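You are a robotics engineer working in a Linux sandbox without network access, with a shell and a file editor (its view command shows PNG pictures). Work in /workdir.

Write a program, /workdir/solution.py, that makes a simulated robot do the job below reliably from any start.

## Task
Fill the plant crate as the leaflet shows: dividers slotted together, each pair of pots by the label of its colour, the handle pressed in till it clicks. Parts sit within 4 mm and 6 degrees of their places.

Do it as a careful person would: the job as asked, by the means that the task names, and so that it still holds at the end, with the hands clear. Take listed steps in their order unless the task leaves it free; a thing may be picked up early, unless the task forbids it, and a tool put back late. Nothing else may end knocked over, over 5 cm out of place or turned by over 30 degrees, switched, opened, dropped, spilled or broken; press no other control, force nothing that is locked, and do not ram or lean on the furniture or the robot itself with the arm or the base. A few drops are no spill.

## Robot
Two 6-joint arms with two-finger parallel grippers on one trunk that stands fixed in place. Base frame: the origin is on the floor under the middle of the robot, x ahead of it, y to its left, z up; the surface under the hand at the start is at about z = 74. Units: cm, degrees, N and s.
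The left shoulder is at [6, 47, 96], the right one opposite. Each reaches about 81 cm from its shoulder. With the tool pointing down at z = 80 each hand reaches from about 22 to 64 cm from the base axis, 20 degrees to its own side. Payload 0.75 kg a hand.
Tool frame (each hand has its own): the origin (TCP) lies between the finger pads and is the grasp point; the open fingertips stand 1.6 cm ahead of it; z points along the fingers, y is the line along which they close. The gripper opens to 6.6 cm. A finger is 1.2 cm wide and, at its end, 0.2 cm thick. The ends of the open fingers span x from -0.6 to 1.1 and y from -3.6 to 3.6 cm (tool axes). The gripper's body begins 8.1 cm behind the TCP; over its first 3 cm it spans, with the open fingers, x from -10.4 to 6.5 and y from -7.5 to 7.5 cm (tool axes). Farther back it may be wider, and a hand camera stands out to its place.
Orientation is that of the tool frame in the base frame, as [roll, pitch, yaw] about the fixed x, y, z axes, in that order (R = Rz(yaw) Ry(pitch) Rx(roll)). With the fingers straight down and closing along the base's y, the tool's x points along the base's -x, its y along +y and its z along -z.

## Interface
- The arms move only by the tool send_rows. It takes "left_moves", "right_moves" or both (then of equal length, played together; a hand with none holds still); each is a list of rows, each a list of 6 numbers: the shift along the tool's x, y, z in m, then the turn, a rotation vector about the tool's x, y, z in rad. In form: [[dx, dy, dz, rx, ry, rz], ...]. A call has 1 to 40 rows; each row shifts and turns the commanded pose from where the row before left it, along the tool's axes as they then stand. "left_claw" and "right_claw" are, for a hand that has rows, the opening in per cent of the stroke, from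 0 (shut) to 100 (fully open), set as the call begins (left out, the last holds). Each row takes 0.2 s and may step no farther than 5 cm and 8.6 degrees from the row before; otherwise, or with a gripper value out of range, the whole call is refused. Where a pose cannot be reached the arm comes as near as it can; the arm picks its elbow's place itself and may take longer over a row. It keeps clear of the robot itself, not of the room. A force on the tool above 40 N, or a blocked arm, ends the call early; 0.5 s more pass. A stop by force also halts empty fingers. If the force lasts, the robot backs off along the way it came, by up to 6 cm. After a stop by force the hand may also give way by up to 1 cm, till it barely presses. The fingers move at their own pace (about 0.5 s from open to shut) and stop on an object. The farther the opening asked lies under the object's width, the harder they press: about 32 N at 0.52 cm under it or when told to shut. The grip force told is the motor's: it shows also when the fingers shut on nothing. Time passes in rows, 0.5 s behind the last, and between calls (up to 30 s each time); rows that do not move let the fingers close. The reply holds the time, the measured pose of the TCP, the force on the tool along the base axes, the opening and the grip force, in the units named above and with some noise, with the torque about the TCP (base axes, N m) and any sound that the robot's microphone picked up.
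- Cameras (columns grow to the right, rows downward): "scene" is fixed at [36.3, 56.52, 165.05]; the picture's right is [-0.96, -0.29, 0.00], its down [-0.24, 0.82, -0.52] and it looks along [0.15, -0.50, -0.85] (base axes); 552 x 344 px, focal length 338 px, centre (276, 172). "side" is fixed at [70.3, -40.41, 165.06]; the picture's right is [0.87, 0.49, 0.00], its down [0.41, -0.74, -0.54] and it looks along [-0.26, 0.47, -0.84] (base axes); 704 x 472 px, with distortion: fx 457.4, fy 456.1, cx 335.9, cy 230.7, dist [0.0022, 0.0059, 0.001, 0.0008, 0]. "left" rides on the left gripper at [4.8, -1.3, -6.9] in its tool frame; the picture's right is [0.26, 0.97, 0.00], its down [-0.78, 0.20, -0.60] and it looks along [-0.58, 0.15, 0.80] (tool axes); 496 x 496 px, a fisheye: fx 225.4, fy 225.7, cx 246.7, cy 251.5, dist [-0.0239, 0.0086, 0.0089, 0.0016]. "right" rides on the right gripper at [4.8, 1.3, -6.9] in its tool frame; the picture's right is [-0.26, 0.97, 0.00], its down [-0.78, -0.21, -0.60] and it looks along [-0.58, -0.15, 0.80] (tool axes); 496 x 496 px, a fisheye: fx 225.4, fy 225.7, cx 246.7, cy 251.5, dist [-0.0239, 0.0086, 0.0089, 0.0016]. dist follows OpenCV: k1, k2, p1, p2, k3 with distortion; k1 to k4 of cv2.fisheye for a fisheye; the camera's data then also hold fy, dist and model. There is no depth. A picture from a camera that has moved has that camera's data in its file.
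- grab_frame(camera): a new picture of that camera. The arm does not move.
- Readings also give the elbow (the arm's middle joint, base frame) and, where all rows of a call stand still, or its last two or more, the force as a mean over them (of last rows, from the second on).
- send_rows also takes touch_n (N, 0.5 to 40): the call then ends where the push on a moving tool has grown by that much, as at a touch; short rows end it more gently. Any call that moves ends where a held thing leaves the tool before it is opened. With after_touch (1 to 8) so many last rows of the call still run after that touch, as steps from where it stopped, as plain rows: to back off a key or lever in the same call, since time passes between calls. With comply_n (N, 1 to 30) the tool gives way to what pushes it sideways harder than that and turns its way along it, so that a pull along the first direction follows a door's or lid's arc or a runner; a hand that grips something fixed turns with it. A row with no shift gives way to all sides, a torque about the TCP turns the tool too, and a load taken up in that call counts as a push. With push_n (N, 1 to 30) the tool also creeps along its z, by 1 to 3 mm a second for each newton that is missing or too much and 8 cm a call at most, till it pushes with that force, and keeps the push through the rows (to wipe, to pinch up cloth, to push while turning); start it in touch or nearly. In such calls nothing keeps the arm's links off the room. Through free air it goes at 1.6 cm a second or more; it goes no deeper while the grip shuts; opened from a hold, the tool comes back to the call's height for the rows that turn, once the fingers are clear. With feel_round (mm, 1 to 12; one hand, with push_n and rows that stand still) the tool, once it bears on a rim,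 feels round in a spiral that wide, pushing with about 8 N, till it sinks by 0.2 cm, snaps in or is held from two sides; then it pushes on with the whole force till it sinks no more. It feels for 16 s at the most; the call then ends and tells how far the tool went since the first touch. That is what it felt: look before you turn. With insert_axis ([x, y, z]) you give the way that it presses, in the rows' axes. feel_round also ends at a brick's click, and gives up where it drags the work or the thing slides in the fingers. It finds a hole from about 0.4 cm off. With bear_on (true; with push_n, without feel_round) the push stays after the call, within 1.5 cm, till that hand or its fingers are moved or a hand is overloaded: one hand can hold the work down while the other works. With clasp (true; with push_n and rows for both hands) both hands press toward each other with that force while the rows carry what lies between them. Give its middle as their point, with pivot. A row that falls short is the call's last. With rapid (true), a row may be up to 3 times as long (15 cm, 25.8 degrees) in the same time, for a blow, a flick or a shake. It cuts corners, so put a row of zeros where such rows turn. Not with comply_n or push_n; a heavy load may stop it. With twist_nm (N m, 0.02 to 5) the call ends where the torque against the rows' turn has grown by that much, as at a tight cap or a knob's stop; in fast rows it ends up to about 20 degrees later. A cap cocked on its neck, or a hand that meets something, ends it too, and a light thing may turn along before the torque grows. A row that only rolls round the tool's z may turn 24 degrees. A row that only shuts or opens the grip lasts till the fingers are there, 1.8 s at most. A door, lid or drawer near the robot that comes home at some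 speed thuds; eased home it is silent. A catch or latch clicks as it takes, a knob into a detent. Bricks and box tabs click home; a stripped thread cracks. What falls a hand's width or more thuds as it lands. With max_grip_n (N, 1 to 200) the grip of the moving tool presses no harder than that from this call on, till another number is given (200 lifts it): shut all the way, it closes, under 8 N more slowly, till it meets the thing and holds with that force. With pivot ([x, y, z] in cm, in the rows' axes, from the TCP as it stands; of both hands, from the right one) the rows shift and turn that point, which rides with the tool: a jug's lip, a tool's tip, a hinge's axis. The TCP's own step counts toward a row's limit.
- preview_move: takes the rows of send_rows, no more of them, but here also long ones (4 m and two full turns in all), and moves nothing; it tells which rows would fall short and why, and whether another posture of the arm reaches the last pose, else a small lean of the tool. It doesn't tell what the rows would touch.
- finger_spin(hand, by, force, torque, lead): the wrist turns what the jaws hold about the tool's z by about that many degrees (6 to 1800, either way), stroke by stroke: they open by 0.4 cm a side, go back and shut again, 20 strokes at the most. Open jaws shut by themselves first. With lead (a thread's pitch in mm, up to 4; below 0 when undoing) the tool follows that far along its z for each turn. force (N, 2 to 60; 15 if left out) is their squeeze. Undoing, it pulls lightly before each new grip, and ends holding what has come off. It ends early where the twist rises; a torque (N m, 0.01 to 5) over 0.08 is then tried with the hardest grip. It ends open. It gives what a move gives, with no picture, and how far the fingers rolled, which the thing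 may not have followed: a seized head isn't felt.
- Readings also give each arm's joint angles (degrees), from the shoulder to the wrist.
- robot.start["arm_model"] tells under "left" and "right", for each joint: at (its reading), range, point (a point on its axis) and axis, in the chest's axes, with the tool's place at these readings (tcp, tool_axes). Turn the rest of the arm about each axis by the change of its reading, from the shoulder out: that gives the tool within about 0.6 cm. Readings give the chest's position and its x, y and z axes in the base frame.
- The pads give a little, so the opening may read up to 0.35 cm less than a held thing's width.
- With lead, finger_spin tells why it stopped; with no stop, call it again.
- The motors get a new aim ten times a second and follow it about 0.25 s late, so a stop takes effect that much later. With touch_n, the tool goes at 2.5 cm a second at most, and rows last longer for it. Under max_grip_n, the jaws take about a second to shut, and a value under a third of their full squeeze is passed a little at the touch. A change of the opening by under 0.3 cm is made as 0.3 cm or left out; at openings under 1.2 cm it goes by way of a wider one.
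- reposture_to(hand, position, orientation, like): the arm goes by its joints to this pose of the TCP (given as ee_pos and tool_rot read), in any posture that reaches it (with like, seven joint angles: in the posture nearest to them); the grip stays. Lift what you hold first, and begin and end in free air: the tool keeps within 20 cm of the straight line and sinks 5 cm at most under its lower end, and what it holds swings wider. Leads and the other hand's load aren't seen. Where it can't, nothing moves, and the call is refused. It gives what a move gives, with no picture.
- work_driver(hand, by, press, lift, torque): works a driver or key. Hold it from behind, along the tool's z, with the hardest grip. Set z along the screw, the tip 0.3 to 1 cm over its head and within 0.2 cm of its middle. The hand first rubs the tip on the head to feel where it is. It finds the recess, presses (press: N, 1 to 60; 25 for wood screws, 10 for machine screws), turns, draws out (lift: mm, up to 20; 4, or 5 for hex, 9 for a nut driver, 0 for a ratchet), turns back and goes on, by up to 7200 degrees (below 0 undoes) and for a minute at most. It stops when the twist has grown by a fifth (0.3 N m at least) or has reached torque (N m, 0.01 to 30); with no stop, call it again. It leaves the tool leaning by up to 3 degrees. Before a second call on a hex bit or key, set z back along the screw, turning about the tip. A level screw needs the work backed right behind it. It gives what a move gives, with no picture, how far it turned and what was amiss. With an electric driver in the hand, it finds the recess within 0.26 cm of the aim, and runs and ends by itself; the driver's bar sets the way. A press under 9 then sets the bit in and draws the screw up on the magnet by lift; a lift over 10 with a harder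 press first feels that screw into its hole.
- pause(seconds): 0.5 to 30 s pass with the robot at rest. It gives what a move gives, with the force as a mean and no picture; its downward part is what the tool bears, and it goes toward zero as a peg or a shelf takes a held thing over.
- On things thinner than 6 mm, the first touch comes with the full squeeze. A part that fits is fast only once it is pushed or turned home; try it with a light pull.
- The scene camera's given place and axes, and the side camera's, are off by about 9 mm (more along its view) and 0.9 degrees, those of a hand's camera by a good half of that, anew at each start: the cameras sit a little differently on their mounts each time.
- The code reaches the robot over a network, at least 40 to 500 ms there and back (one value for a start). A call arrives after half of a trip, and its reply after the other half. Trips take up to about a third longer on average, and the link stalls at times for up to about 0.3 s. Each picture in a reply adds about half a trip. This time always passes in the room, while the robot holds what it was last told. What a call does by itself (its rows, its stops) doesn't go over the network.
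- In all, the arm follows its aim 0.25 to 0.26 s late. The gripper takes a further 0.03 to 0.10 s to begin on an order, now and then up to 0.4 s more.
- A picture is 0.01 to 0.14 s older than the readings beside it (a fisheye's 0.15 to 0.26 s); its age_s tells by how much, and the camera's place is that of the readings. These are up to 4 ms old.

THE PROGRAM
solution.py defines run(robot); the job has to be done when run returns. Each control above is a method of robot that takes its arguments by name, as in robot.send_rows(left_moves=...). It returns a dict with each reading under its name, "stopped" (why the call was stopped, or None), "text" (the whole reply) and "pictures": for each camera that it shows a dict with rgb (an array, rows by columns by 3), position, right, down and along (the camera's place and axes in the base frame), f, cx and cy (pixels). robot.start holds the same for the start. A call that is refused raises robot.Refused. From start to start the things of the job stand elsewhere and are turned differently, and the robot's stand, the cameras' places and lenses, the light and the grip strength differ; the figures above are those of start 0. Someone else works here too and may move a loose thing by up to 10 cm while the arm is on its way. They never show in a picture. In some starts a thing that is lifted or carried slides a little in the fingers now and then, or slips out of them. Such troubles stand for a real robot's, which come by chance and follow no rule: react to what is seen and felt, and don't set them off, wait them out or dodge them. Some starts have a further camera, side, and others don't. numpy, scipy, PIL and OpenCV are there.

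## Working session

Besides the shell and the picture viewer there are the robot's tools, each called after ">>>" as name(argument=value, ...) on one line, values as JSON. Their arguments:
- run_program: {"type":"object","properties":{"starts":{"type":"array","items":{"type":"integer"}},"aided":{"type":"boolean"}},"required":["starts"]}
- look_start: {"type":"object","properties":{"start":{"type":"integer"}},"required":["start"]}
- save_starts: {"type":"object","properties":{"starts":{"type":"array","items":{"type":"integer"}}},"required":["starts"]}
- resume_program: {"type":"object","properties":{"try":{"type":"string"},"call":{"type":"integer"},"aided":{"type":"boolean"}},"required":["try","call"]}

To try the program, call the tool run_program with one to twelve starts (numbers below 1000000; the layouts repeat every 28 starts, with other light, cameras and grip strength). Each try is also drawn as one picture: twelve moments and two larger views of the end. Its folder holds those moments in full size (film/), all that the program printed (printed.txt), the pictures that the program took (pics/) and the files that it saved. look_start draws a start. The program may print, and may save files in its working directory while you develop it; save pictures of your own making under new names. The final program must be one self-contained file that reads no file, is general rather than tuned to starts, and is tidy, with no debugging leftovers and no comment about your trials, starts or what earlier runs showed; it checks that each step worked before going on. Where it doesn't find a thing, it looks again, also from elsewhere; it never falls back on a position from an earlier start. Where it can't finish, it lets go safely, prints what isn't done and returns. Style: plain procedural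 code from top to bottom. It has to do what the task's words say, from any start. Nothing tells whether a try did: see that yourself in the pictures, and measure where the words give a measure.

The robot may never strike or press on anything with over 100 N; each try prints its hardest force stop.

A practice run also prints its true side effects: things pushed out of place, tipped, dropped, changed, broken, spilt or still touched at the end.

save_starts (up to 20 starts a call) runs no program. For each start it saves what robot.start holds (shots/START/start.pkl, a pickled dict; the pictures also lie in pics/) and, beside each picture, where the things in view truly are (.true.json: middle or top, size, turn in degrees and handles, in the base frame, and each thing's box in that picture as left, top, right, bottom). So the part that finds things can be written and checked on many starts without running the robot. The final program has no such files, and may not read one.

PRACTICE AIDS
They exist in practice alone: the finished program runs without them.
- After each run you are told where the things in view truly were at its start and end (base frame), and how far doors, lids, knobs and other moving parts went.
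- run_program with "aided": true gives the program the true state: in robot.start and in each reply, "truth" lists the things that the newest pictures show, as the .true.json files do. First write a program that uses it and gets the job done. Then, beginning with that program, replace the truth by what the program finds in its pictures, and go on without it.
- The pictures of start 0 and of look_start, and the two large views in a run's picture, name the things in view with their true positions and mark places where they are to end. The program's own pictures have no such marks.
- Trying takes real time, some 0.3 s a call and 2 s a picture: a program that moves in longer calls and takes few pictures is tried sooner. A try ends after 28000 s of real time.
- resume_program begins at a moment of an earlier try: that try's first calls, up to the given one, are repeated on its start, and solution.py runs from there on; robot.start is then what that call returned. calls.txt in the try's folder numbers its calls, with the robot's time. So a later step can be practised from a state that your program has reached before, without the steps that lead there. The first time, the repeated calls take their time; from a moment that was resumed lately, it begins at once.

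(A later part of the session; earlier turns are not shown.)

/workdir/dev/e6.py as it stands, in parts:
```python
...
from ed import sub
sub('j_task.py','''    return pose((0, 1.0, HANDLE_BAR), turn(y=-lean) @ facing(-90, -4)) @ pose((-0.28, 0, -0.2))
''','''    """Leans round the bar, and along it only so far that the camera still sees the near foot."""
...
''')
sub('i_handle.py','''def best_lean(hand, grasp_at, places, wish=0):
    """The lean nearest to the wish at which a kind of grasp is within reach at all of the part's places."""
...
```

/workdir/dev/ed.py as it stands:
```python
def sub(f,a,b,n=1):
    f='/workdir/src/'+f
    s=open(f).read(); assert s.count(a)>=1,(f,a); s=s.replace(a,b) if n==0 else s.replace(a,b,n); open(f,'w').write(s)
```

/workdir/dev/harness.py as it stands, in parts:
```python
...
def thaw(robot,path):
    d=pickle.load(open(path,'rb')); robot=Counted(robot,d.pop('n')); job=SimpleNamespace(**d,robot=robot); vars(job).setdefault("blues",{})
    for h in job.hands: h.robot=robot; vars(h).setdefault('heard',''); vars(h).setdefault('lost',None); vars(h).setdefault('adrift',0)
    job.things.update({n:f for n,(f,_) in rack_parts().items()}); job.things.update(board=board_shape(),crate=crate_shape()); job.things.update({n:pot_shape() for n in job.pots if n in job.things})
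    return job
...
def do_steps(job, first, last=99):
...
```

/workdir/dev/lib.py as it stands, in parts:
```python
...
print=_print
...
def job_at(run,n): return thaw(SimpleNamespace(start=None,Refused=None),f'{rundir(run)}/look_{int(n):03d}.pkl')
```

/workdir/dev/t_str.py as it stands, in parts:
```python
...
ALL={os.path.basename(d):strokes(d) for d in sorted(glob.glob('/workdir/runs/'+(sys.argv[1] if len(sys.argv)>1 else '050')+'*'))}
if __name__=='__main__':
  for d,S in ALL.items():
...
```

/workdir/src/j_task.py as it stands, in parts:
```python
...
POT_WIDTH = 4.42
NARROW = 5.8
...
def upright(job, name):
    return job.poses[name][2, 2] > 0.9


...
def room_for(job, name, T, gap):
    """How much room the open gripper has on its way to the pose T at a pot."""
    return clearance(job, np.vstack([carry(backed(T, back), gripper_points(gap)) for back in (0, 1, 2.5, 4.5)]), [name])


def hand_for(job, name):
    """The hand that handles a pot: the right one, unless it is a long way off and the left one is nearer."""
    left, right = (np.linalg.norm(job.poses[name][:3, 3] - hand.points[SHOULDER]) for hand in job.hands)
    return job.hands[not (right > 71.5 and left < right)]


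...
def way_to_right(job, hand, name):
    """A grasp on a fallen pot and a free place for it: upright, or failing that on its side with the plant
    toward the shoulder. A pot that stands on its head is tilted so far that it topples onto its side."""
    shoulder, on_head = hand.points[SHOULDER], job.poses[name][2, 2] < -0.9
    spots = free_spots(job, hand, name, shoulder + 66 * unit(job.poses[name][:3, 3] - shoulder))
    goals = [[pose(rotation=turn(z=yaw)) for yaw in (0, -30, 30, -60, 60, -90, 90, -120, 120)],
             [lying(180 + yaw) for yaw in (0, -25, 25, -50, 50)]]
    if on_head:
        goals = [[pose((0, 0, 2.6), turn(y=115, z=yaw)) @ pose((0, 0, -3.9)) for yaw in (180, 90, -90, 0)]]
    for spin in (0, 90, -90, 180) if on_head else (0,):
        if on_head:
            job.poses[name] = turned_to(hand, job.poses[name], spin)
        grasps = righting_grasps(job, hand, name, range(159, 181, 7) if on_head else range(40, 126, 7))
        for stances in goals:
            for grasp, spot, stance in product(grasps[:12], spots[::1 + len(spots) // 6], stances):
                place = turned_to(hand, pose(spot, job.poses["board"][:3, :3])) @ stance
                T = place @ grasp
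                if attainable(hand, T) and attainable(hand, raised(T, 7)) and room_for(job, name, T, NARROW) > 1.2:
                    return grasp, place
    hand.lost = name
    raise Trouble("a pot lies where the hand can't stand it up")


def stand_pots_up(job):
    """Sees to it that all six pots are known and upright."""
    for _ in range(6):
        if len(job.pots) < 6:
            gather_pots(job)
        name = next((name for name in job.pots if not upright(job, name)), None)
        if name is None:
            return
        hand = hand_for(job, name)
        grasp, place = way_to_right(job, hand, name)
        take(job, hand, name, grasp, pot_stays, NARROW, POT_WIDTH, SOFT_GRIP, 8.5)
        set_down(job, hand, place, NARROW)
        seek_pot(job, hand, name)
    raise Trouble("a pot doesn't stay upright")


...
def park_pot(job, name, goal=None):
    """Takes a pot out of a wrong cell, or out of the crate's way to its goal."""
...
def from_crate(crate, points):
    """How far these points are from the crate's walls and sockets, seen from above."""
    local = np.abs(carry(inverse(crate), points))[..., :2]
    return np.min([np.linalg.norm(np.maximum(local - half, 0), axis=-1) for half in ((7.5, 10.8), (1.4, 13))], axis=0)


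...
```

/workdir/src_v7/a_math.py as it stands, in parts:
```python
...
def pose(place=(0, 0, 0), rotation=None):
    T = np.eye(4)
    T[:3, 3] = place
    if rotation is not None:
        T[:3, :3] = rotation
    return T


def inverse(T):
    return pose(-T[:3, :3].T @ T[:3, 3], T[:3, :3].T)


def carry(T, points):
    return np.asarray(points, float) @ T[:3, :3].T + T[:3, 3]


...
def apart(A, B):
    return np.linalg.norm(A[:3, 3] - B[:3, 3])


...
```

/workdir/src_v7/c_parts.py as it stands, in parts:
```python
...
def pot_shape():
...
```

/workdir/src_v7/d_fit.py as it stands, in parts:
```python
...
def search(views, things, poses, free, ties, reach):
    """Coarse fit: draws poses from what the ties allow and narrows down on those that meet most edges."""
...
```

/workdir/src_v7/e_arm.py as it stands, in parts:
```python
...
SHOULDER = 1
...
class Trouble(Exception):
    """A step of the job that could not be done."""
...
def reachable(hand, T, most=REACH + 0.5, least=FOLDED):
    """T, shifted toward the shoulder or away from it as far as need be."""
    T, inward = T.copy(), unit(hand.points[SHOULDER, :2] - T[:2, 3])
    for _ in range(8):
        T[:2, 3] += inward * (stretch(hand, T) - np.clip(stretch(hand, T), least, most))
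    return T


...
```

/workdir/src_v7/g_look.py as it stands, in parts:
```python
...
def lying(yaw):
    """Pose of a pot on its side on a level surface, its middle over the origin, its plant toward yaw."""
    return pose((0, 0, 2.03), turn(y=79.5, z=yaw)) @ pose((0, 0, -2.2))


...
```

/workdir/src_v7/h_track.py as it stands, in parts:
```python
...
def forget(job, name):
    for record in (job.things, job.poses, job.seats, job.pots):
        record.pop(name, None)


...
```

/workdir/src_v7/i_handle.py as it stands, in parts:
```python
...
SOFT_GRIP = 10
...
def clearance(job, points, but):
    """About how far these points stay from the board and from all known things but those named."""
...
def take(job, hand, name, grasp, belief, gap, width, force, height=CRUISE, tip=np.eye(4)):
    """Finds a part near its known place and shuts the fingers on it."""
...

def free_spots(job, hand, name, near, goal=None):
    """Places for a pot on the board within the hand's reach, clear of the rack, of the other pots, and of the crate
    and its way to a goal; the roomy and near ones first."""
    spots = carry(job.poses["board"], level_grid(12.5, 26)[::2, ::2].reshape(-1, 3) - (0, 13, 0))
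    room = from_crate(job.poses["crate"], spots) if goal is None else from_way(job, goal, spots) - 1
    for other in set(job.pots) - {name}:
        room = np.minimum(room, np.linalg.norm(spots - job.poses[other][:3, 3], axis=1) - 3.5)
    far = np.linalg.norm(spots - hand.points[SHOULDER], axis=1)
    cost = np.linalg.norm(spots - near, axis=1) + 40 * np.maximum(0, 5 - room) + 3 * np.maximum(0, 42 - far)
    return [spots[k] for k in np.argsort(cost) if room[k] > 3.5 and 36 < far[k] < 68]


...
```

```bash
cd /workdir; cat src/g_look.py src/h_track.py
```

```text
# ---------------------------------------------------------------- keeping track of things
# job.things holds the shapes and job.poses the poses of all that is known; a hand's pose is its camera's.
# job.seats holds the pose in the crate of each part that is already in it, job.pots the votes for each pot's colour,
# job.blues the board's colour as each camera sees it, and job.views the last pictures.


def shoot(job, hand):
    picture = job.robot.grab_frame(camera=hand.name)["pictures"][hand.name]
    hand.read = camera_pose(picture) @ inverse(hand.given_mount)
    return picture


def place_riders(job):
    """Brings the poses of what rides on a hand or in the crate up to date."""
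    for hand in job.hands:
        job.poses[hand.name] = true_pose(hand) @ hand.mount
        job.things[hand.name] = gripper_shape(hand.gap, inverse(hand.mount))
        if hand.holds:
            job.poses[hand.holds] = true_pose(hand) @ hand.grip
    for name, seat in job.seats.items():
        job.poses[name] = job.poses["crate"] @ seat


def stays(job, name, shift, angle, at=(0, 0, 0)):
    """Belief that a thing is about where it is thought to be."""
    return tie("board", name, inverse(job.poses["board"]) @ job.poses[name], shift, angle, at)


def standing(job, name, shift, angle):
    return stays(job, name, (shift, shift, 0.01), (0.03, 0.03, angle))


def camera_stays(job, hand, shift, angle):
    return stays(job, hand.name, shift, angle, inverse(hand.mount)[:3, 3])


def counts(tally, name):
    return np.sum([(0, 0)] + [count for (_, thing), count in tally.items() if thing == name], axis=0)


def share(tally, name):
    """Which share of a thing's edges in view was met; less where only a few were in view."""
    met, seen = counts(tally, name)
    return met / max(seen, 20)


def calibrate_camera(hand, shots):
    """Finds how the camera sits on the hand from the fingers' edges in these (picture, opening)."""
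    things = {k: finger_edges(gap) for k, (_, gap) in enumerate(shots)}
    views = [(picture, "camera", [k]) for k, (picture, _) in enumerate(shots)]
    ties = [tie(0, "camera", hand.given_mount, 0.7, 0.35)]
    best = -1
    for reach in (20, 40, 60, 90):
        poses = {**dict.fromkeys(things, np.eye(4)), "camera": hand.given_mount}
        for width in (reach, reach // 2, 10):
            search(views, things, poses, ["camera"], ties, width)
        met, seen = np.sum(list(refine(views, things, poses, ["camera"], ties).values()), axis=0)
        if met / seen > best:
            best, hand.mount = met / seen, poses["camera"]
        if best > 0.85:
            break
    return best


def lookout(job, hand, along, yaw=0.0):
    """Tool pose from which a hand's camera overlooks the board's whole depth."""
    return reachable(hand, job.poses["board"] @ pose((-8, along, 21), facing(yaw, 20)), REACH - 1)


def aimed_at(views, names):
    return [(picture, camera, names) for picture, camera, _ in views]


def locate_camera(job, hand, view, shift, angle):
    """Wide search for a camera's pose among known things, from further starting poses while few edges are met."""
    things, poses, camera = job.things, job.poses, hand.name
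    belief, first = camera_stays(job, hand, shift, angle), poses[camera]
    random, best = np.random.default_rng(0), (0, first)
    for attempt in range(15):
        poses[camera] = nudge(first, random.normal(size=6) * belief[3] * 0.7 * (attempt > 0))
        for reach, part in ((60, 0.8), (25, 0.35), (10, 0.12)):
            search([view], things, poses, [camera], [camera_stays(job, hand, part * shift, part * angle)], reach)
        tally = refine([view], things, poses, [camera], [belief], (6, 4, 3, 2))
        met, seen = np.sum([(0, 0), *tally.values()], axis=0)
        best = max(best, (met / max(seen, 100), poses[camera]), key=lambda fit: fit[0])
        if best[0] > 0.62:
            break
    trace("locate", camera, attempt, round(best[0], 2))
    poses[camera] = best[1]
    return best[0]


def settle_base(job):
    """Sets the board, with all that is known on it, where both arms' readings agree best with their pictures."""
    poses = job.poses
    ties = [tie("base", "board", poses["board"], (3, 3, 0.2), (0.2, 0.2, 4))]
    ties += [tie("base", hand.name, hand.read @ hand.mount, 0.4, 2.5, inverse(hand.mount)[:3, 3]) for hand in job.hands]
    poses["base"] = np.eye(4)
    for _ in range(3):
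        apply_step(poses, ["base"], np.linalg.solve(*tie_equations(ties, poses, ["base"])))
    back = inverse(poses.pop("base"))
    for name in poses:
        poses[name] = back @ poses[name]
    for hand in job.hands:
        learn_bias(hand, poses[hand.name] @ inverse(hand.mount))


def find_crate(job, views):
    """Looks for the crate all over the board."""
    board = job.poses["board"]
    grid = level_grid(16, 43) + (0, 0, RIM / 2)
    tops = [top_view(picture, inverse(board) @ job.poses[camera], grid) for picture, camera, _ in views]
    tops = [(-blueness(colour), seen & (colour.max(-1) > 80)) for colour, seen in tops]
    job.poses["crate"] = board @ pose((0, 0, -RIM / 2)) @ find_rectangle(tops, grid, 7.5, 10.8, 2.5, range(-40, 41, 5))
    job.things["crate"] = crate_shape()
    views = aimed_at(views, ["crate"])
    for reach, shift, angle in ((30, 1.5, 5), (10, 0.4, 1.5)):
        search(views, job.things, job.poses, ["crate"], [standing(job, "crate", shift, angle)], reach)
    return share(refine(views, job.things, job.poses, ["crate"], [standing(job, "crate", 1, 3)], (6, 4, 3, 2)), "crate")


def balanced(job, picture, camera, points):
    """Colours at these points, rid of the picture's cast by way of the board's blue, and where they are in view."""
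    colour, seen = top_view(picture, job.poses[camera], carry(job.poses["board"], level_grid(16, 43)[::4, ::4]))
    if seen.sum() > 30:
        job.blues[camera] = np.median(colour[seen & (blueness(colour) >= np.median(blueness(colour)[seen]))], axis=0)
    colour, seen = top_view(picture, job.poses[camera], points)
    return colour * BOARD_BLUE / job.blues.get(camera, BOARD_BLUE), seen


def covered(eye, points, things, poses):
    """Which of these points have one of the things in front of them or right behind."""
    beyond = points + 8 * unit(points - eye)
    return hidden(eye, beyond.reshape(-1, 3), things, poses, -0.5).reshape(points.shape[:-1])


def lying(yaw):
    """Pose of a pot on its side on a level surface, its middle over the origin, its plant toward yaw."""
    return pose((0, 0, 2.03), turn(y=79.5, z=yaw)) @ pose((0, 0, -2.2))


def fit_pot(job, views, start, reach, shift):
    name = "pot"
    things, poses = {**job.things, name: pot_shape()}, {**job.poses, name: start}
    views = aimed_at(views, [name])
    level = pose(rotation=start[:3, :3].T @ poses["board"][:3, :3])
    on_end = abs(start[2, 2]) > 0.9
    for width, spread in ((reach, shift), (6, 0.3)):
        belief = [tie("board", name, inverse(poses["board"]) @ poses[name], (spread, spread, 0.03),
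                      (0.1, 0.1, 0.1 if on_end else 12 * spread), pose((0, 0, 2.2)) @ level)]
        search(views, things, poses, [name], belief, width)
    return share(refine(views, things, poses, [name], belief, (3, 2)), name), poses[name]


def tints(colour):
    """How far a balanced colour is that of a purple, green or yellow plant, or of clay: each from 0 to 1."""
    red, green, blue = np.moveaxis((colour + 5) / (colour + 5).sum(-1, keepdims=True), -1, 0)
    lead = [np.minimum(red, blue - 0.02) - green, green - np.maximum(red, blue) - 0.02,
            np.minimum(green - blue - 0.1, np.minimum(green - red + 0.12, red - green + 0.01)),
            np.minimum(red - green - 0.1, green - blue)]
    return np.clip(np.stack(lead, -1) / 0.03, 0, 1)


def tint_of(job, views, points, blind):
    """Votes for each of the four tints at these points, which the blind things may hide."""
    votes = np.zeros(4)
    for picture, camera, _ in views:
        colour, seen = balanced(job, picture, camera, points)
        seen[seen] = ~hidden(job.poses[camera][:3, 3], points[seen], *blind)
        votes += tints(colour)[seen].sum(0)
    return votes


def pot_tints(job, views, T):
    """For a pot at T: the votes for its plant's colour, and how much of its body looks like clay."""
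    plant = np.vstack([level_grid(1.5, 1.5) * 0.8 + (0, 0, z) for z in (5, 5.8)])
    body = np.vstack([level_grid(1, 1) + (0, 0, z) for z in (0.8, 1.6, 2.4)])
    blind = {**job.things, "pot": shape([], pot_shape()["solids"][:1])}, {**job.poses, "pot": T}
    return (tint_of(job, views, carry(T, plant), blind)[:3],
            tint_of(job, views, carry(T, body), (job.things, job.poses))[3] / body[..., 0].size)


def find_pots(job, views, count, near=(0, 0, 0), within=np.inf):
    """Up to so many pots that aren't known yet: their poses, and the votes for their plants' colours."""
    board = job.poses["board"]
    spots = level_grid(30, 72)[::2, ::2]
    grid = carry(board, spots + (0, 0, 3.3))
    eyes, signs, sights = [job.poses[camera][:3, 3] for _, camera, _ in views], [], []
    for eye, (picture, camera, _) in zip(eyes, views):
        colour, seen = balanced(job, picture, camera, grid)
        sights.append(seen & ~covered(eye, grid, job.things, job.poses))
        signs.append(tints(colour).max(-1) * sights[-1] * (np.linalg.norm((grid - near)[..., :2], axis=-1) < within))
    found = []
    for _ in range(count + 8):
        merit = cv2.GaussianBlur(np.sum(signs, 0) / np.maximum(np.sum(sights, 0), 1), (0, 0), 1.4)
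        at = np.unravel_index(np.argmax(merit), merit.shape)
        if len(found) == count or merit[at] < 0.15:
            break
        place = spots[at]
        floors = [z for z, possible in ((0, (np.abs(place[:2]) < (18, 45)).all()),
                                        (-BOARD_THICKNESS, (np.abs(place[:2]) > (15, 42)).any())) if possible]
        fits = [fit_pot(job, views, board @ pose(place + (0, 0, z)), 24, 1.3) for z in floors]
        if max(met for met, _ in fits) < 0.65:
            fallen = [lying(yaw) for yaw in range(0, 360, 45)] + [pose((0, 0, POT_HEIGHT), turn(x=180))]
            fits += [fit_pot(job, views, board @ pose(place + (0, 0, z)) @ T, 20, 1.0) for z in floors for T in fallen]
        met, T = max(fits, key=lambda fit: fit[0])
        middle, others = carry(T, (0, 0, 2.2)), [other for other, _ in found] + [job.poses[name] for name in job.pots]
        votes, clay = pot_tints(job, views, T)
        trace("  pot?", place[:2], round(merit[at], 2), round(met, 2), carry(inverse(board), middle), round(clay, 2), round(T[2, 2], 2))
        is_pot = met > 0.56 and (votes.max() > 10 if T[2, 2] > 0.9 else clay > max(0.05, 0.85 - met))
        is_pot = is_pot and all(np.linalg.norm(carry(other, (0, 0, 2.2)) - middle) > 3.5 for other in others)
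        if is_pot:
            found.append((T, votes))
        for eye, sign in zip(eyes, signs):
            sign[np.linalg.norm(spots - place, axis=-1) < 2] = 0
            sign[is_pot & covered(eye, grid, {"pot": pot_shape()}, {"pot": T})] = 0
    return found


def note_grip(hand, grip):
    """Keeps a held part's pose in the tool, rid of what the flat pads rule out; only the round handle can roll."""
    rolls = hand.holds == "handle"
    off = step_between(np.eye(4), inverse(hand.grasp) @ inverse(grip)) * (1, 0, 1, rolls, 1, rolls)
    hand.grip = inverse(hand.grasp @ nudge(np.eye(4), off))


def gripped(hand, shift, angle):
    """Belief that a held part lies flat between the fingers, where it may have slid and swung."""
    axes, roll = inverse(hand.grip), 0.4
    if hand.holds == "handle":
        across = unit(axes[:3, 1] * (1, 0, 1))
        axes, roll = pose(axes[:3, 3], np.c_[(0, 1, 0), across, np.cross((0, 1, 0), across)]), angle
    return tie(hand.name, hand.holds, inverse(hand.mount) @ hand.grip, (shift, 0.04, shift), (roll, angle, 0.4), axes)


def find_again(job, views, belief):
    """Searches these views for the thing of a belief. Returns the share of its edges that is then met."""
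    name = belief[1]
    views, reach = aimed_at(views, [name]), int(np.clip(50 * belief[3][:3].max(), 8, 60))
    search(views, job.things, job.poses, [name], [belief], reach)
    return share(refine(views, job.things, job.poses, [name], [belief], (4, 2)), name)


def find_held(job, hand):
    """Finds a held part, which may have slid down in the fingers or swung. Returns the belief about it."""
    name, grip, tool = hand.holds, hand.grip, job.poses[hand.name] @ inverse(hand.mount)
    down, best = unit(-tool[2, :3] * (1, 0, 1)), (0, tool @ grip)
    slides = (0.4, 0.8) if len(job.views) > 1 or name in job.pots else ()
    for slide, spreads in [(0, (1,))] + [(slide, (1,)) for slide in slides] + [(0.3, (3, 1)), (0.3, (8, 2.5))]:
        if len(spreads) > 1 and best[0] > 0.5:
            break
        hand.grip = pose(slide * down) @ grip
        job.poses[name] = tool @ hand.grip
        for spread in spreads:
            met = find_again(job, job.views, gripped(hand, 0.15 * spread, 1.5 * spread))
        best = max(best, (met - 0.07 * (slide > 0) - 0.01 * spreads[0], job.poses[name]), key=lambda fit: fit[0])
    job.poses[name] = best[1]
    hand.grip = grip
    if best[0] > 0.3:
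        trace_slide(hand, inverse(tool) @ best[1])
        note_grip(hand, inverse(tool) @ best[1])
    return gripped(hand, 0.2, 2)


def find_scene(job, hands):
    """Fits the cameras and the crate to the last pictures; a crate that has been moved is looked for afresh.
    Returns the beliefs about them."""
    things, poses, views = job.things, job.poses, job.views
    cameras, expected = [hand.name for hand in hands], dict(poses)
    ties = [camera_stays(job, hand, 0.3, 0.9) for hand in hands] + [standing(job, "crate", 0.4, 1.5)]
    for view, belief in zip(views, ties):
        search([view], things, poses, [view[1]], [belief], 18)
    search(aimed_at(views, ["crate"]), things, poses, ["crate"], ties[-1:], 20)
    met, seen = counts(refine(views, things, poses, cameras + ["crate"], ties, (5, 3)), "crate")
    if seen > 50 and met < 0.4 * seen:
        fitted = dict(poses)
        poses.update(expected)
        refine(aimed_at(views, ["board"]), things, poses, cameras, ties[:-1], (12, 8, 5, 3))
        if find_crate(job, views) < 0.55:
            poses.update(fitted)
        trace("   CRATE?", met, seen, step_between(expected["crate"], poses["crate"]) * DEG)
        ties[-1] = standing(job, "crate", 0.4, 1.5)
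    for name, seat in job.seats.items():
        poses[name] = poses["crate"] @ seat
    return ties


def look(job, hands, loose=()):
    """Takes a picture with each of these hands, and fits to them their poses, the crate, what the hands hold
    and the loose things, each given as a belief. Returns the share of each thing's edges that was met."""
    things, poses = job.things, job.poses
    job.views = views = [(shoot(job, hand), hand.name, ["board", "crate"]) for hand in hands]
    place_riders(job)
    before = {belief[1]: poses[belief[1]] for belief in loose}
    ties = find_scene(job, hands) + list(loose)
    for belief in loose:
        find_again(job, views, belief)
    ties += [find_held(job, hand) for hand in hands if hand.holds]
    free = [belief[1] for belief in ties]
    tally = refine(aimed_at(views, ["board"] + free[len(hands):]), things, poses, free, ties, (4, 3, 2, 2))
    met = {name: share(tally, name) for name in things}
    for hand in hands:
        tool = poses[hand.name] @ inverse(hand.mount)
        if hand.holds and met[hand.holds] > 0.35:
            trace_slide(hand, inverse(tool) @ poses[hand.holds])
            note_grip(hand, inverse(tool) @ poses[hand.holds])
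        found, seen = np.sum([tally.get((hand.name, name), (0, 0)) for name in ("board", "crate")], axis=0)
        if found > max(15, 0.4 * seen):
            learn_bias(hand, tool)
    for name in before:
        if met[name] < 0.35:
            poses[name] = before[name]
        elif name in job.seats:
            job.seats[name] = inverse(poses["crate"]) @ poses[name]
    place_riders(job)
    trace_look(job, tally)
    return met


def rack_parts():
    """The parts in the rack: shape, and pose on the board."""
    parts = {"long divider": (divider_shape(10, (-3.3, 3.3), False), pose((5, RACK_Y, 0.3))),
             "handle": (handle_shape(), pose((13, RACK_Y, 0.45), turn(y=-2)))}
    for name, x in (("first short divider", -3), ("second short divider", 1)):
        parts[name] = (divider_shape(6.7, (0,), True), pose((x, RACK_Y, 0.3)))
    for k in range(3):
        parts[f"label {k + 1}"] = (label_shape(), pose((-11, RACK_Y + 7.5 * (k - 1), 0.3)))
    return parts


def racked(job, name):
    return stays(job, name, (0.05, 0.25, 0.02), (0.3, 1.0, 0.3))


def get_ready(job, hand, along, yaw):
    """Brings a hand over the board and finds how its camera sits on it. Returns a picture."""
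    shots = [(job.robot.start["pictures"][hand.name], hand.gap)]
    stroke(hand, [lookout(job, hand, along, yaw)], TRAVEL, gap=2.0)
    for _ in range(3):
        shots.append((shoot(job, hand), hand.gap))
        set_gap(hand, STROKE)
        shots.append((shoot(job, hand), hand.gap))
        met = calibrate_camera(hand, shots)
        trace(hand.name, "cal", round(met, 2))
        if met > 0.6:
            return shots[-1][0]
        shots = []
        stroke(hand, [raised(true_pose(hand), 3)], gap=4.0)
    raise Trouble(f"the {hand.name} camera doesn't make out its fingers")


def survey(job):
    """Gets to know the arms and cameras, the board with its rack, and the crate."""
    job.things["board"], job.poses["board"] = board_shape(), guess_board(job.robot.start["pictures"].values())
    for name, (form, place) in rack_parts().items():
        job.things[name], job.poses[name] = form, job.poses["board"] @ place
    left, right = job.hands
    pictures = [get_ready(job, left, 18, -10), get_ready(job, right, -12, 15)]
    place_riders(job)
    job.views = [(pictures[0], "left", ["board", "long divider"]), (pictures[1], "right", ["board", "crate"])]
    locate_camera(job, left, job.views[0], 2, 3.5)
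    find_crate(job, job.views[:1])
    locate_camera(job, right, job.views[1], 2.5, 4)
    settle_base(job)


def forget(job, name):
    for record in (job.things, job.poses, job.seats, job.pots):
        record.pop(name, None)


def add_pot(job, T, votes):
    name = next(f"pot {k}" for k in range(1, 7) if f"pot {k}" not in job.pots)
    job.things[name], job.poses[name], job.pots[name] = pot_shape(), T, votes
    trace(name, carry(inverse(job.poses["board"]), T[:3, 3]), round(T[2, 2], 2), votes.round())
    return name


def note_pots(job):
    """Adds the pots that the last pictures show and that aren't known yet, beside the crate or in its cells."""
    for T, votes in find_pots(job, job.views, 6 - len(job.pots)):
        add_pot(job, T, votes)
    for place in [job.poses["crate"] @ cell for _, cell in CELLS if "long divider" in job.seats]:
        if len(job.pots) < 6 and all(apart(place, job.poses[name]) > 3.5 for name in job.pots):
            met, T = fit_pot(job, job.views, place, 20, 0.7)
            votes = pot_tints(job, job.views, T)[0]
            trace("  in cell?", round(met, 2), votes.round())
            if met > 0.6 and votes.max() > 20:
                job.seats[add_pot(job, T, votes)] = inverse(job.poses["crate"]) @ T


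def notice_moves(job, near, within):
    """A pot that the last pictures show near this place, where none is known, is one that has been moved there."""
    loose = [name for name in job.pots if name not in job.seats and all(hand.holds != name for hand in job.hands)]
    for T, votes in find_pots(job, job.views, min(1, len(loose)), near, within):
        gone = [name for name in loose if fit_pot(job, job.views, job.poses[name], 10, 0.4)[0] < 0.55] or loose
        name = min(gone, key=lambda name: apart(T, job.poses[name]) - 30 * unit(votes) @ unit(job.pots[name]))
        trace("   moved", name, gone)
        job.poses[name] = T
        raise Trouble("a pot has been moved")


def gather_pots(job):
    """Looks over the board from one place after another till all six pots are known."""
    left, right = job.hands
    note_pots(job)
    for hand, along, yaw in ((right, -30, 0), (right, -36, -35), (right, -20, 45), (left, 16, -45), (right, -12, -20),
                             (left, 30, 0), (right, -40, 30)):
        if len(job.pots) == 6:
            break
        make_way(job, hand)
        travel(job, hand, [lookout(job, hand, along, yaw)], gap=STROKE)
        look(job, [hand])
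        note_pots(job)
    if len(job.pots) < 6:
        raise Trouble("not all six pots are to be seen")
```

```bash
cd /workdir; ls -d runs/0[3-5]*_start* | wc -l; grep -H "TROUBLE.*slipped" runs/*/log.txt | cut -c1-120; echo; for r in 035 042 047 048 050 051; do ls -d runs/${r}_start* | wc -l; done
```

```text
84
runs/032_start16/log.txt:TROUBLE 130 the pot 3 slipped out of the fingers
runs/032_start4/log.txt:TROUBLE 135 the pot 5 slipped out of the fingers
runs/032_start6/log.txt:TROUBLE 162 the pot 3 slipped out of the fingers
runs/032_start8/log.txt:TROUBLE 147 the pot 5 slipped out of the fingers
runs/033_start4/log.txt:TROUBLE the pot 5 slipped out of the fingers
runs/042_start26/log.txt:TROUBLE 148 the pot 6 slipped out of the fingers
runs/042_start3/log.txt:TROUBLE 150 the pot 3 slipped out of the fingers
runs/042_start6/log.txt:TROUBLE 163 the pot 1 slipped out of the fingers
runs/047_start55/log.txt:TROUBLE 135 the pot 2 slipped out of the fingers
runs/050_start100/log.txt:TROUBLE 134 the pot 2 slipped out of the fingers
runs/051_start123/log.txt:TROUBLE 120 the pot 4 slipped out of the fingers
runs/051_start126/log.txt:TROUBLE 174 the pot 6 slipped out of the fingers

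10
10
8
10
8
8
```

```bash
cd /workdir; cat src/c_parts.py src/b_shape.py; cat dev/t_lying.py | head -40
```

```text
# ---------------------------------------------------------------- the kit, each part in its own axes
# Board: origin in the middle of its top. Other parts: origin in the middle of their foot.
# x runs across a part, y along it, z up.

BOARD_TOP = 75.2
BOARD_THICKNESS = 1.2
BOARD_BLUE = (120, 145, 175)
RACK_Y = 28.5
RIM = 3.25
FLOOR = 0.6
POT_RIM = 4.43
POT_HEIGHT = 6.1
POT_RADIUS = 2.25
HANDLE_BAR = 12.6
HANDLE_LEG = 11.92
SOCKET_TOP = 3.85
TIP = 1.664
ROWS = {"purple": 6.6, "green": 0.0, "yellow": -6.6}
CELLS = [(colour, pose((x, y, FLOOR))) for colour, y in ROWS.items() for x in (3.3, -3.3)]


def board_shape():
    edges, solids = [rectangle(-16, 16, -43, 43, 0, BLUE, spacing=1.5)], []
    blocks = [(-12, -10, 0, 10.5, 2.2)]
    blocks += [(-4.5, 6.5, y, 0.5, 1.3) for y in (-5, 5)] + [(11.8, 14.2, y, 1.2, 3.05) for y in (-11.9, 11.9)]
    for x0, x1, y, half, top in blocks:
        span = (x0, x1, RACK_Y + y - half, RACK_Y + y + half)
        edges += [rectangle(*span, top, BRIGHT), uprights(*span, 0.3, top)]
        solids.append(box(*span, 0, top))
    return shape(edges, solids)


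def crate_shape():
    x, y, groove, deep = 6.41, 9.72, 0.26, 0.4
    half = [(-x, -y)]
    for at in (-3.3, 3.3):
        half += [(-x, at - groove), (-x - deep, at - groove), (-x - deep, at + groove), (-x, at + groove)]
    half += [(-x, y), (-groove, y), (-groove, y + deep), (groove, y + deep), (groove, y)]
    edges = [rectangle(-7.52, 7.52, -10.83, 10.83, RIM, BRIGHT, spacing=0.5),
             outline([(s * a, s * b, RIM) for s in (1, -1) for a, b in half], (0, 0, 1), BRIGHT, spacing=0.5)]
    edges += [rectangle(6.78, 7.16, at - 0.54, at + 0.54, RIM, DARK) for at in ROWS.values()]
    solids = []
    for s in (1, -1):
        socket = (-1.4, 1.4, *sorted((s * 10.84, s * 13.03)))
        edges += [rectangle(*socket, SOCKET_TOP, BRIGHT), circle(0, s * HANDLE_LEG, SOCKET_TOP, 0.36, DARK, 10)]
        solids += [box(*socket, 0, SOCKET_TOP), box(s * x, s * 7.52, -10.83, 10.83, 0, RIM),
                   box(-7.52, 7.52, s * y, s * 10.83, 0, RIM)]
    return shape(edges, solids)


def plate(corners, thickness, pieces, colour):
    """A flat part from its outline in y and z; pieces are the boxes (y0, y1, z0, z1) that fill it."""
    edges = [outline([(x, y, z) for y, z in corners], (1, 0, 0), colour, spacing=0.25)
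             for x in (-thickness / 2, thickness / 2)]
    edges += [line((-thickness / 2, y, z), (thickness / 2, y, z), spacing=0.1, margin=0.05) for y, z in corners]
    return shape(edges, [box(-thickness / 2, thickness / 2, *piece) for piece in pieces])


def divider_shape(half, notches, upward):
    root, mouth = 1.3, 2.6 * upward
    comb = [(at + side * 0.25, z) for at in notches for side, z in ((-1, mouth), (-1, root), (1, root), (1, mouth))]
    corners = [(-half, mouth)] + comb + [(half, mouth), (half, 2.6 - mouth), (-half, 2.6 - mouth)]
    teeth = np.reshape([-half] + [at + side * 0.25 for at in notches for side in (-1, 1)] + [half], (-1, 2))
    return plate(corners, 0.4, [(-half, half, root, 2.6 - mouth)] + [(*tooth, 0, 2.6) for tooth in teeth], ANY)


def label_shape():
    half = [(0.23, 0), (0.5, 0.55), (0.5, 6.22), (2.1, 6.22), (2.1, 8.6)]
    return plate(half + [(-y, z) for y, z in half[::-1]], 0.29, [(-0.5, 0.5, 0.55, 6.3), (-2.1, 2.1, 6.22, 8.6)], ANY)


def handle_shape():
    edges, ends, solids = [bar((0, -4.3, HANDLE_BAR), (0, 4.3, HANDLE_BAR), 0.99, RED)], [], []
    for s in (1, -1):
        bend = [(0, s * (HANDLE_LEG - 2 + 2 * np.cos(angle)), HANDLE_BAR - 2 + 2 * np.sin(angle))
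                for angle in np.linspace(0, np.pi / 2, 5)]
        wire = [(0, s * HANDLE_LEG, 0.2)] + bend + [(0, s * 4.6, HANDLE_BAR)]
        ends.append(placed(pose((0, s * 4.5, HANDLE_BAR), turn(x=90)), circle(0, 0, 0, 0.82, ANY, 12)))
        edges += [bar(a, b, 0.3, STEEL) for a, b in zip(wire, wire[1:])] + [circle(*wire[0][:2], 0.1, 0.25, STEEL, 12)]
        solids.append(hull(np.vstack([circle(*point, 0.29, ANY, 6)[:, :3] for point in wire[:2]])))
    return shape(edges + ends, solids + [hull(np.vstack(ends)[:, :3])])


@lru_cache
def pot_shape():
    ends = np.vstack([circle(0, 0, 0, 1.63, WARM, 24), circle(0, 0, POT_RIM, POT_RADIUS, WARM, 32)])
    sides = ends.copy()
    sides[:, 6:9] = np.outer(np.sign(1 - ends[:, 2]), (0, 0, 1))
    edges = [ends, sides, circle(0, 0, POT_RIM, 1.98, DARK, 32),
             bar((0, 0, 0.2), (0, 0, 3.38), (1.67, POT_RADIUS), WARM, spacing=0.3),
             bar((0, 0, 3.38), (0, 0, POT_RIM), POT_RADIUS, WARM, spacing=0.25)]
    clay, plant = ((0, 1.58), (3.4, 2.15), (POT_RIM - 0.05, 2.15)), ((POT_RIM, 1.8), (5.3, 1.9), (POT_HEIGHT, 1.0))
    return shape(edges, [hull([point for z, radius in rings for point in circle(0, 0, z, radius, ANY, 10)[:, :3]])
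                         for rings in (clay, plant)])


def finger_edges(gap):
    """The edges of the fingers that their camera sees, in the tool's axes."""
    edges = []
    for s in (1, -1):
        y = s * gap / 2
        edges += [line((0.775, y, TIP), (-0.207, y, TIP), (0, 0, -1), DARK, spacing=0.15, margin=0.15),
                  line((-0.207, y, TIP), (-2.23, y + s * 0.557, -4), (1, 0, 0), DARK, spacing=0.3, margin=0.2),
                  line((0.775, y + s * 0.2, TIP), (1.523, y + s * 1.756, -2), (0, -s, 0), DARK,
                       spacing=0.25, margin=0.2)]
    return shape(edges, [])


def gripper_shape(gap, tool):
    """Solids a little larger than the gripper, whose tool frame is at this pose."""
    slices = ((-0.35, 0.9, 0.35, 1.8), (-1.6, 1.7, 1.9, -2), (-2.4, 2.6, 4.2, -4), (-2.4, 2.6, 4.2, -8.1))
    pieces = [[(x, s * (gap / 2 + out), z) for x0, x1, thick, z in pair for x in (x0, x1) for out in (-0.05, thick)]
              for s in (1, -1) for pair in (slices[:2], slices[1:])]
    return shape([], [hull(carry(tool, points)) for points in pieces + [box(-10.4, 3, -7.5, 7.5, -14, -7.6)[1]]])



def gripper_points(gap):
    """Points all over the outside of the fingers, the camera and the front of the gripper's body."""
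    slices = ((-0.2, 0.8, 0.2, TIP), (-0.8, 1.1, 0.9, 0), (-1.5, 1.5, 1.8, -2), (-2.2, 2.4, 4, -4))
    return np.array([(x, s * (gap / 2 + thick), z) for s in (1, -1) for x0, x1, thick, z in slices for x in (x0, x1)]
                    + [(x, y, -5.5) for x in (3.5, 6.5) for y in (-3, 0, 3)]
                    + [(x, y, -8.1) for x in np.linspace(-10.4, 6.5, 7) for y in np.linspace(-7.5, 7.5, 7)])

# ---------------------------------------------------------------- shapes
# A shape has edges, which are looked for in pictures, and convex solids, which hide edges.
# An edge sample is a row: point, tangent, way into the face, kind of colour change on that way, radius, flare.
# With a radius the sample is the outline of a round bar or cone about that point; its sign tells the side.

ANY, BRIGHT, DARK, WARM, BLUE, RED, STEEL = range(7)


def edge_strength(kind, change):
    """How strongly these changes of colour are of their kinds."""
    red, green, blue = np.moveaxis(change, -1, 0)
    light = 0.6 * red + 0.4 * green
    return np.choose(kind, [0.6 * np.linalg.norm(change, axis=-1), light, -light, 0.9 * (red - blue) + 0.2 * green,
                            1.2 * (blue - red), 1.2 * (red - green), np.hypot(1.2 * (blue - red), 0.1 * light)])


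def line(a, b, inward=(0, 0, 0), colour=ANY, radius=0.0, spacing=0.4, margin=0.1):
    a, b = np.array(a, float), np.array(b, float)
    length = np.linalg.norm(b - a)
    count = max(1, int(round(length / spacing)))
    free = max(0.0, 1 - 2 * margin / length)
    parts = 0.5 + free * ((np.arange(count) + 0.5) / count - 0.5)
    radius = np.broadcast_to(radius, 2)
    rows = np.tile(np.r_[a, unit(b - a), inward, colour, 0.0, np.diff(np.abs(radius)) / length], (count, 1))
    rows[:, :3] += parts[:, None] * (b - a)
    rows[:, 10] = np.interp(parts, [0, 1], radius)
    return rows


def outline(corners, normal, colour, closed=True, **options):
    """Border of a flat face whose corners run anticlockwise about its normal."""
    corners = np.array(corners, float)
    pairs = list(zip(corners, np.roll(corners, -1, axis=0)))
    return np.vstack([line(a, b, np.cross(normal, b - a), colour, **options)
                      for a, b in pairs[:None if closed else -1]])


def rectangle(x0, x1, y0, y1, z, colour, **options):
    return outline([(x0, y0, z), (x1, y0, z), (x1, y1, z), (x0, y1, z)], (0, 0, 1), colour, **options)


def circle(x, y, z, radius, colour, count=16):
    angle = np.arange(count) * 2 * np.pi / count
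    out = np.c_[np.cos(angle), np.sin(angle), 0 * angle]
    return np.c_[out * radius + (x, y, z), np.cross((0, 0, 1), out), -out, np.tile((colour, 0, 0), (count, 1))]


def placed(T, edges):
    return np.c_[carry(T, edges[:, :3]), edges[:, 3:6] @ T[:3, :3].T, edges[:, 6:9] @ T[:3, :3].T, edges[:, 9:]]


def bar(a, b, radius, colour, **options):
    radius = np.array(radius, float)
    return np.vstack([line(a, b, colour=colour, radius=side * radius, **options) for side in (1, -1)])


def uprights(x0, x1, y0, y1, z0, z1, **options):
    return np.vstack([line((x, y, z0), (x, y, z1), **options) for x in (x0, x1) for y in (y0, y1)])


def hull(points):
    """A convex solid: its planes and its corners."""
    points = np.array(points, float)
    return np.unique(ConvexHull(points).equations.round(6), axis=0), points


def box(x0, x1, y0, y1, z0, z1):
    return hull([(x, y, z) for x in (x0, x1) for y in (y0, y1) for z in (z0, z1)])


def shape(edges, solids):
    corners = np.vstack([points for _, points in solids] or [np.zeros(3)])
    middle = (corners.min(0) + corners.max(0)) / 2
    return {"edges": np.vstack(edges or [np.zeros((0, 12))]), "solids": solids, "corners": corners,
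            "middle": middle, "size": np.linalg.norm(corners - middle, axis=1).max()}

from lib import *
import sys
job=job_at(sys.argv[1],sys.argv[2]); L,R=job.hands
print(job.poses['board'][:3,3],list(job.pots))
for place in ((2,-47,-1.2),(13,-33,0),(20,-25,-1.2),(-14,-36,0),(-8,-18,0),(10,0,0)):
  for yaw in range(0,360,45):
    job.poses['pot 6']=job.poses['board']@pose(place)@lying(yaw); t=time.time(); print(place,yaw,end=' ')
    h=hand_for(job,'pot 6')
    try:
        g,P=way_to_right(job,h,'pot 6'); T=job.poses['pot 6']@g
        print(h.name,'slant',np.degrees(np.arccos(-g[2,2])).round(),'room',round(room_for(job,'pot 6',T,NARROW),1),np.degrees(joints_for(h,T,h.zero)).round(),'->',carry(inverse(job.poses['board']),P[:3,3]).round(),'UP' if P[2,2]>.9 else 'lie',np.degrees(joints_for(h,P@g,h.zero)).round(),round(time.time()-t,1))
    except Trouble as e: print(e,round(time.time()-t,1))
```

```bash
cd /workdir/dev; nproc; cat > t_mc.py <<'E'
from lib import *
import re,sys,copy
from multiprocessing import Pool
cases=[]
for d in sorted(glob.glob('/workdir/runs/05[01]_*')+glob.glob('/workdir/runs/048_*')):
    m=re.search(r'STEP 5 long divider checkpoint (\d+)',open(d+'/log.txt').read())
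    if m: cases.append((os.path.basename(d).replace('start',''),m.group(1)))
def one(a):
    (run,n),seed=a
    job=job_at(run,n); r=np.random.default_rng(seed); out=[]
    name=list(job.pots)[r.integers(6)]; B=job.poses['board']; p0=carry(inverse(B),job.poses[name][:3,3])
    for _ in range(100):
        p=p0+np.r_[r.normal(size=2)*3.5,0]; p[2]=0
        if abs(p[0])>16 or abs(p[1])>43:
            if abs(p[0])<18.3 and abs(p[1])<45.3: continue
            p[2]=-1.2
        yaw=r.uniform(0,360); job.poses[name]=B@pose(p)@lying(yaw)
        pts=carry(job.poses[name],pot_shape()['corners'])
        if clearance(job,pts+(0,0,.01),[name,'board'])>-0.7+0*1 and min(np.linalg.norm(job.poses[o][:2,3]-pts[:,:2],axis=1).min() for o in job.pots if o!=name)>2.0 and from_crate(job.poses['crate'],pts).min()>0: break
    h=hand_for(job,name); t=time.time()
    def tryit(h):
        try:
            g,P=way_to_right(job,h,name); return ('UP' if P[2,2]>.9 else 'lie')+' %.1f'%room_for(job,name,job.poses[name]@g,NARROW)
        except Trouble: return 'FAIL'
    a=tryit(h); b=''
    if a=='FAIL':
        mid=carry(job.poses[name],(0,0,3)); near=sorted((np.linalg.norm(job.poses[o][:2,3]-mid[:2]),o) for o in job.pots if o!=name)
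        for dist,o in near[:3]:
            forget(job,o); b+=' -%.1f '%dist+tryit(h)
            if 'FAIL' not in b[-5:]: break
    return run,seed,h.name,p.round(1),round(yaw),round(np.linalg.norm(job.poses[name][:3,3]-h.points[SHOULDER])),round(from_crate(job.poses['crate'],pts).min(),1),a,b,round(time.time()-t,1)
if __name__=='__main__':
    with Pool(int(sys.argv[2])) as P: R=P.map(one,[(cases[k%len(cases)],k) for k in range(int(sys.argv[1]))],1)
    for x in R:
        if x[7]=='FAIL': print(*x)
    from collections import Counter
    print(Counter(x[7].split()[0] for x in R), 'tight',sum(x[7]!='FAIL' and float(x[7].split()[1])<0.3 for x in R))
E
OMP_NUM_THREADS=1 timeout 560 python3 t_mc.py 200 4
```

```text
2
048_75 8 right [  5.8 -35.    0. ] 284 46 28.1 FAIL  -4.8 lie 0.9 9.9
050_106 12 right [ 15.5 -19.9   0. ] 83 71 15.5 FAIL  -14.7 FAIL -17.7 FAIL -22.4 FAIL 8.8
051_112 18 right [-12.8 -35.8   0. ] 30 36 17.3 FAIL  -5.3 UP 1.3 5.7
048_75 34 right [  6.3 -27.7   0. ] 234 50 21.5 FAIL  -5.0 UP 1.7 6.0
050_100 62 right [  5.3 -21.1   0. ] 185 64 4.0 FAIL  -5.3 lie 1.0 7.8
050_38 92 right [ -5.9 -13.5   0. ] 13 54 1.1 FAIL  -12.7 FAIL -15.3 FAIL -19.6 FAIL 10.8
050_95 95 right [-11.6  -5.1   0. ] 137 51 0.3 FAIL  -15.2 FAIL -24.0 FAIL -24.4 FAIL 5.7
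051_113 97 right [ -4.6 -27.9   0. ] 352 38 19.3 FAIL  -5.2 UP 1.3 10.4
048_52 105 right [  6.9 -25.9   0. ] 182 54 14.2 FAIL  -6.1 UP 1.4 8.5
048_63 108 right [ -4.2 -25.2   0. ] 126 47 5.5 FAIL  -5.2 UP 0.9 3.1
050_106 116 right [ 12.7 -30.    0. ] 342 64 20.5 FAIL  -4.8 lie 1.9 8.5
050_95 121 right [ -5.6 -16.2   0. ] 209 50 8.2 FAIL  -6.0 UP 1.0 11.0
051_123 126 right [-2.1 -8.9  0. ] 44 53 0.0 FAIL  -10.0 FAIL -13.4 FAIL -24.0 FAIL 4.0
051_134 155 right [  7.7 -34.9   0. ] 232 61 22.2 FAIL  -5.3 UP 2.0 7.0
050_88 172 right [ -2.8 -38.4   0. ] 110 49 26.8 FAIL  -4.9 UP 1.3 3.4
051_113 175 right [-14.3 -16.6   0. ] 16 37 8.3 FAIL  -4.7 UP 2.0 3.1
051_116 176 right [ -2.6 -39.7   0. ] 232 50 29.3 FAIL  -4.6 UP 2.0 3.1
048_38 182 right [-10.8 -28.3   0. ] 107 44 14.2 FAIL  -4.9 lie 0.7 8.4
048_78 191 right [ 11.1 -30.    0. ] 144 66 17.8 FAIL  -4.6 UP 1.9 1.8
050_95 199 right [ -8.8 -16.3   0. ] 48 44 7.9 FAIL  -4.9 UP 1.9 1.9
Counter({'UP': 136, 'lie': 44, 'FAIL': 20}) tight 4
```

```bash
cd /workdir/dev; grep -n -A4 "def apart" ../src/*.py; python3 - <<'E'
from ed import sub
sub('j_task.py','''                    return grasp, place
    hand.lost = name
    raise Trouble("a pot lies where the hand can't stand it up")
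''','''                    return grasp, place
    return None


def make_room(job, hand, name):
    """Takes away the standing pot that is nearest to a fallen one."""
    middle = job.poses[name] @ pose((0, 0, 3))
    distance, other = min([(np.inf, None)] + [(apart(middle, job.poses[other]), other) for other in job.pots
                                              if upright(job, other) and other not in job.seats])
    if distance > 10:
        hand.lost = name
        raise Trouble("a pot lies where the hand can't stand it up")
    park_pot(job, other)
''')
sub('j_task.py','''    for _ in range(6):
        if len(job.pots) < 6:''','''    for _ in range(8):
        if len(job.pots) < 6:''')
sub('j_task.py','''        grasp, place = way_to_right(job, hand, name)
        take(job, hand, name, grasp, pot_stays, NARROW, POT_WIDTH, SOFT_GRIP, 8.5)
''','''        way = way_to_right(job, hand, name)
        if way is None:
            make_room(job, hand, name)
            continue
        grasp, place = way
        take(job, hand, name, grasp, pot_stays, NARROW, POT_WIDTH, SOFT_GRIP, 8.5)
''')
sub('j_task.py','''    toward the shoulder. A pot that stands on its head is tilted so far that it topples onto its side."""''','''    toward the shoulder; None if there is none. A pot on its head is tilted so far that it topples onto its side."""''')
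sub('i_handle.py','''        room = np.minimum(room, np.linalg.norm(spots - job.poses[other][:3, 3], axis=1) - 3.5)
''','''        foot, fallen = job.poses[other][:3, 3], job.poses[other][2, 2] < 0.9
        room = np.minimum(room, np.linalg.norm(spots - foot - 3 * fallen * job.poses[other][:3, 2], axis=1) - 3.5 - 4 * fallen)
''')
E
grep -n "upright(" ../src/*.py
```

```text
../src/a_math.py:58:def apart(A, B):
../src/a_math.py-59-    return np.linalg.norm(A[:3, 3] - B[:3, 3])
../src/a_math.py-60-
../src/a_math.py-61-
../src/a_math.py-62-def heading(T):
../src/j_task.py:60:def upright(job, name):
../src/j_task.py:147:                                              if upright(job, other) and other not in job.seats])
../src/j_task.py:159:        name = next((name for name in job.pots if not upright(job, name)), None)
```

```bash
cd /workdir/dev; python3 - <<'E'
from ed import sub
sub('i_handle.py','''        foot, fallen = job.poses[other][:3, 3], job.poses[other][2, 2] < 0.9
        room = np.minimum(room, np.linalg.norm(spots - foot - 3 * fallen * job.poses[other][:3, 2], axis=1) - 3.5 - 4 * fallen)
''','''        middle, size = ((0, 0, 0), 3.5) if upright(job, other) else ((0, 0, 3), 7.5)
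        room = np.minimum(room, np.linalg.norm(spots - carry(job.poses[other], middle), axis=1) - size)
''')
sub('j_task.py','''def upright(job, name):
    return job.poses[name][2, 2] > 0.9


''','')
sub('i_handle.py','''def free_spots(''','''def upright(job, name):
    return job.poses[name][2, 2] > 0.9


def free_spots(''')
E
cat > xx.py <<'E'

def run(robot):
    job=thaw(robot,'/workdir/runs/051_start126/look_174.pkl')
    job.hands[1].lost='pot 6'
    do_steps(job,10)
E
cd ..; ./mk.sh dev/xx.py; sed -n 170,178p runs/051_start126/calls.txt | cut -c1-150; cat dev/x19.py
```

```text
170 293.6 s grab_frame
171 296.3 s send_rows
172 298.8 s send_rows
173 298.9 s grab_frame
174 301.5 s send_rows
175 303.6 s send_rows
176 303.7 s grab_frame
177 307.0 s send_rows
178 307.1 s grab_frame
def run(robot):
    job=thaw(robot,'/workdir/runs/048_start67/look_302.pkl'); do_steps(job,16)
```

>>> resume_program(try="051_start126", call=174, aided=true)

```text
start 126: the program ran to its end; ended at 566 s after 170 calls; force stops 0; side effects: none; picture: runs/052_start126/film.png
truly, at the start (base frame, cm): short divider middle [44.5, 28.3, 76.8], turned -90.0 degrees; short divider middle [48.5, 28.3, 76.8], turned -90.0 degrees; long divider middle [52.5, 28.3, 76.8], turned -90.0 degrees; potted purple pup middle [50.7, -25.0, 78.3], turned -54.0 degrees; potted purple pup middle [34.6, -27.2, 78.3], turned 32.0 degrees; purple label middle [36.5, 20.8, 79.8], turned -90.0 degrees; potted green pup middle [36.0, -17.0, 78.3], turned 112.0 degrees; potted green pup middle [59.0, -30.8, 78.3], turned -20.0 degrees; green label middle [36.5, 35.8, 79.8], turned -90.0 degrees; potted yellow pup middle [41.6, -46.4, 76.2], turned 4.0 degrees; potted yellow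 pup middle [58.2, -39.2, 78.3], turned 51.0 degrees; yellow label middle [36.5, 28.3, 79.8], turned -90.0 degrees; crate handle middle [60.3, 28.3, 82.4], turned -90.0 degrees; blue potting board middle [47.5, -0.2, 76.1], turned -90.0 degrees; plant crate middle [52.0, -0.2, 77.1], turned -90.0 degrees
truly, at the end (base frame, cm): short divider middle [38.5, -0.4, 77.1], turned 0.0 degrees; short divider middle [38.5, 6.2, 77.1], turned 0.0 degrees; long divider middle [38.5, 2.9, 77.1], turned -90.0 degrees; potted purple pup middle [41.6, 9.5, 78.9], turned -24.0 degrees; potted purple pup middle [35.0, 9.5, 78.9], turned 62.0 degrees; purple label middle [45.4, 9.6, 80.1], turned -90.0 degrees; potted green pup middle [41.6, 2.9, 78.9], turned 122.0 degrees; potted green pup middle [35.1, 2.9, 78.9], turned 22.0 degrees; green label middle [45.4, 3.0, 80.1], turned -90.0 degrees; potted yellow pup middle [41.9, -3.6, 78.9], turned 177.0 degrees; potted yellow pup middle [35.2, -3.7, 78.9], turned 99.0 degrees; yellow label middle [45.5, -3.7, 80.1], turned -90.0 degrees; crate handle middle [38.5, 2.9, 83.6], turned -90.0 degrees; plant crate middle [38.5, 2.9, 77.1], turned -90.0 degrees; blue potting board middle [47.5, -0.2, 76.1], turned -90.0 degrees
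```

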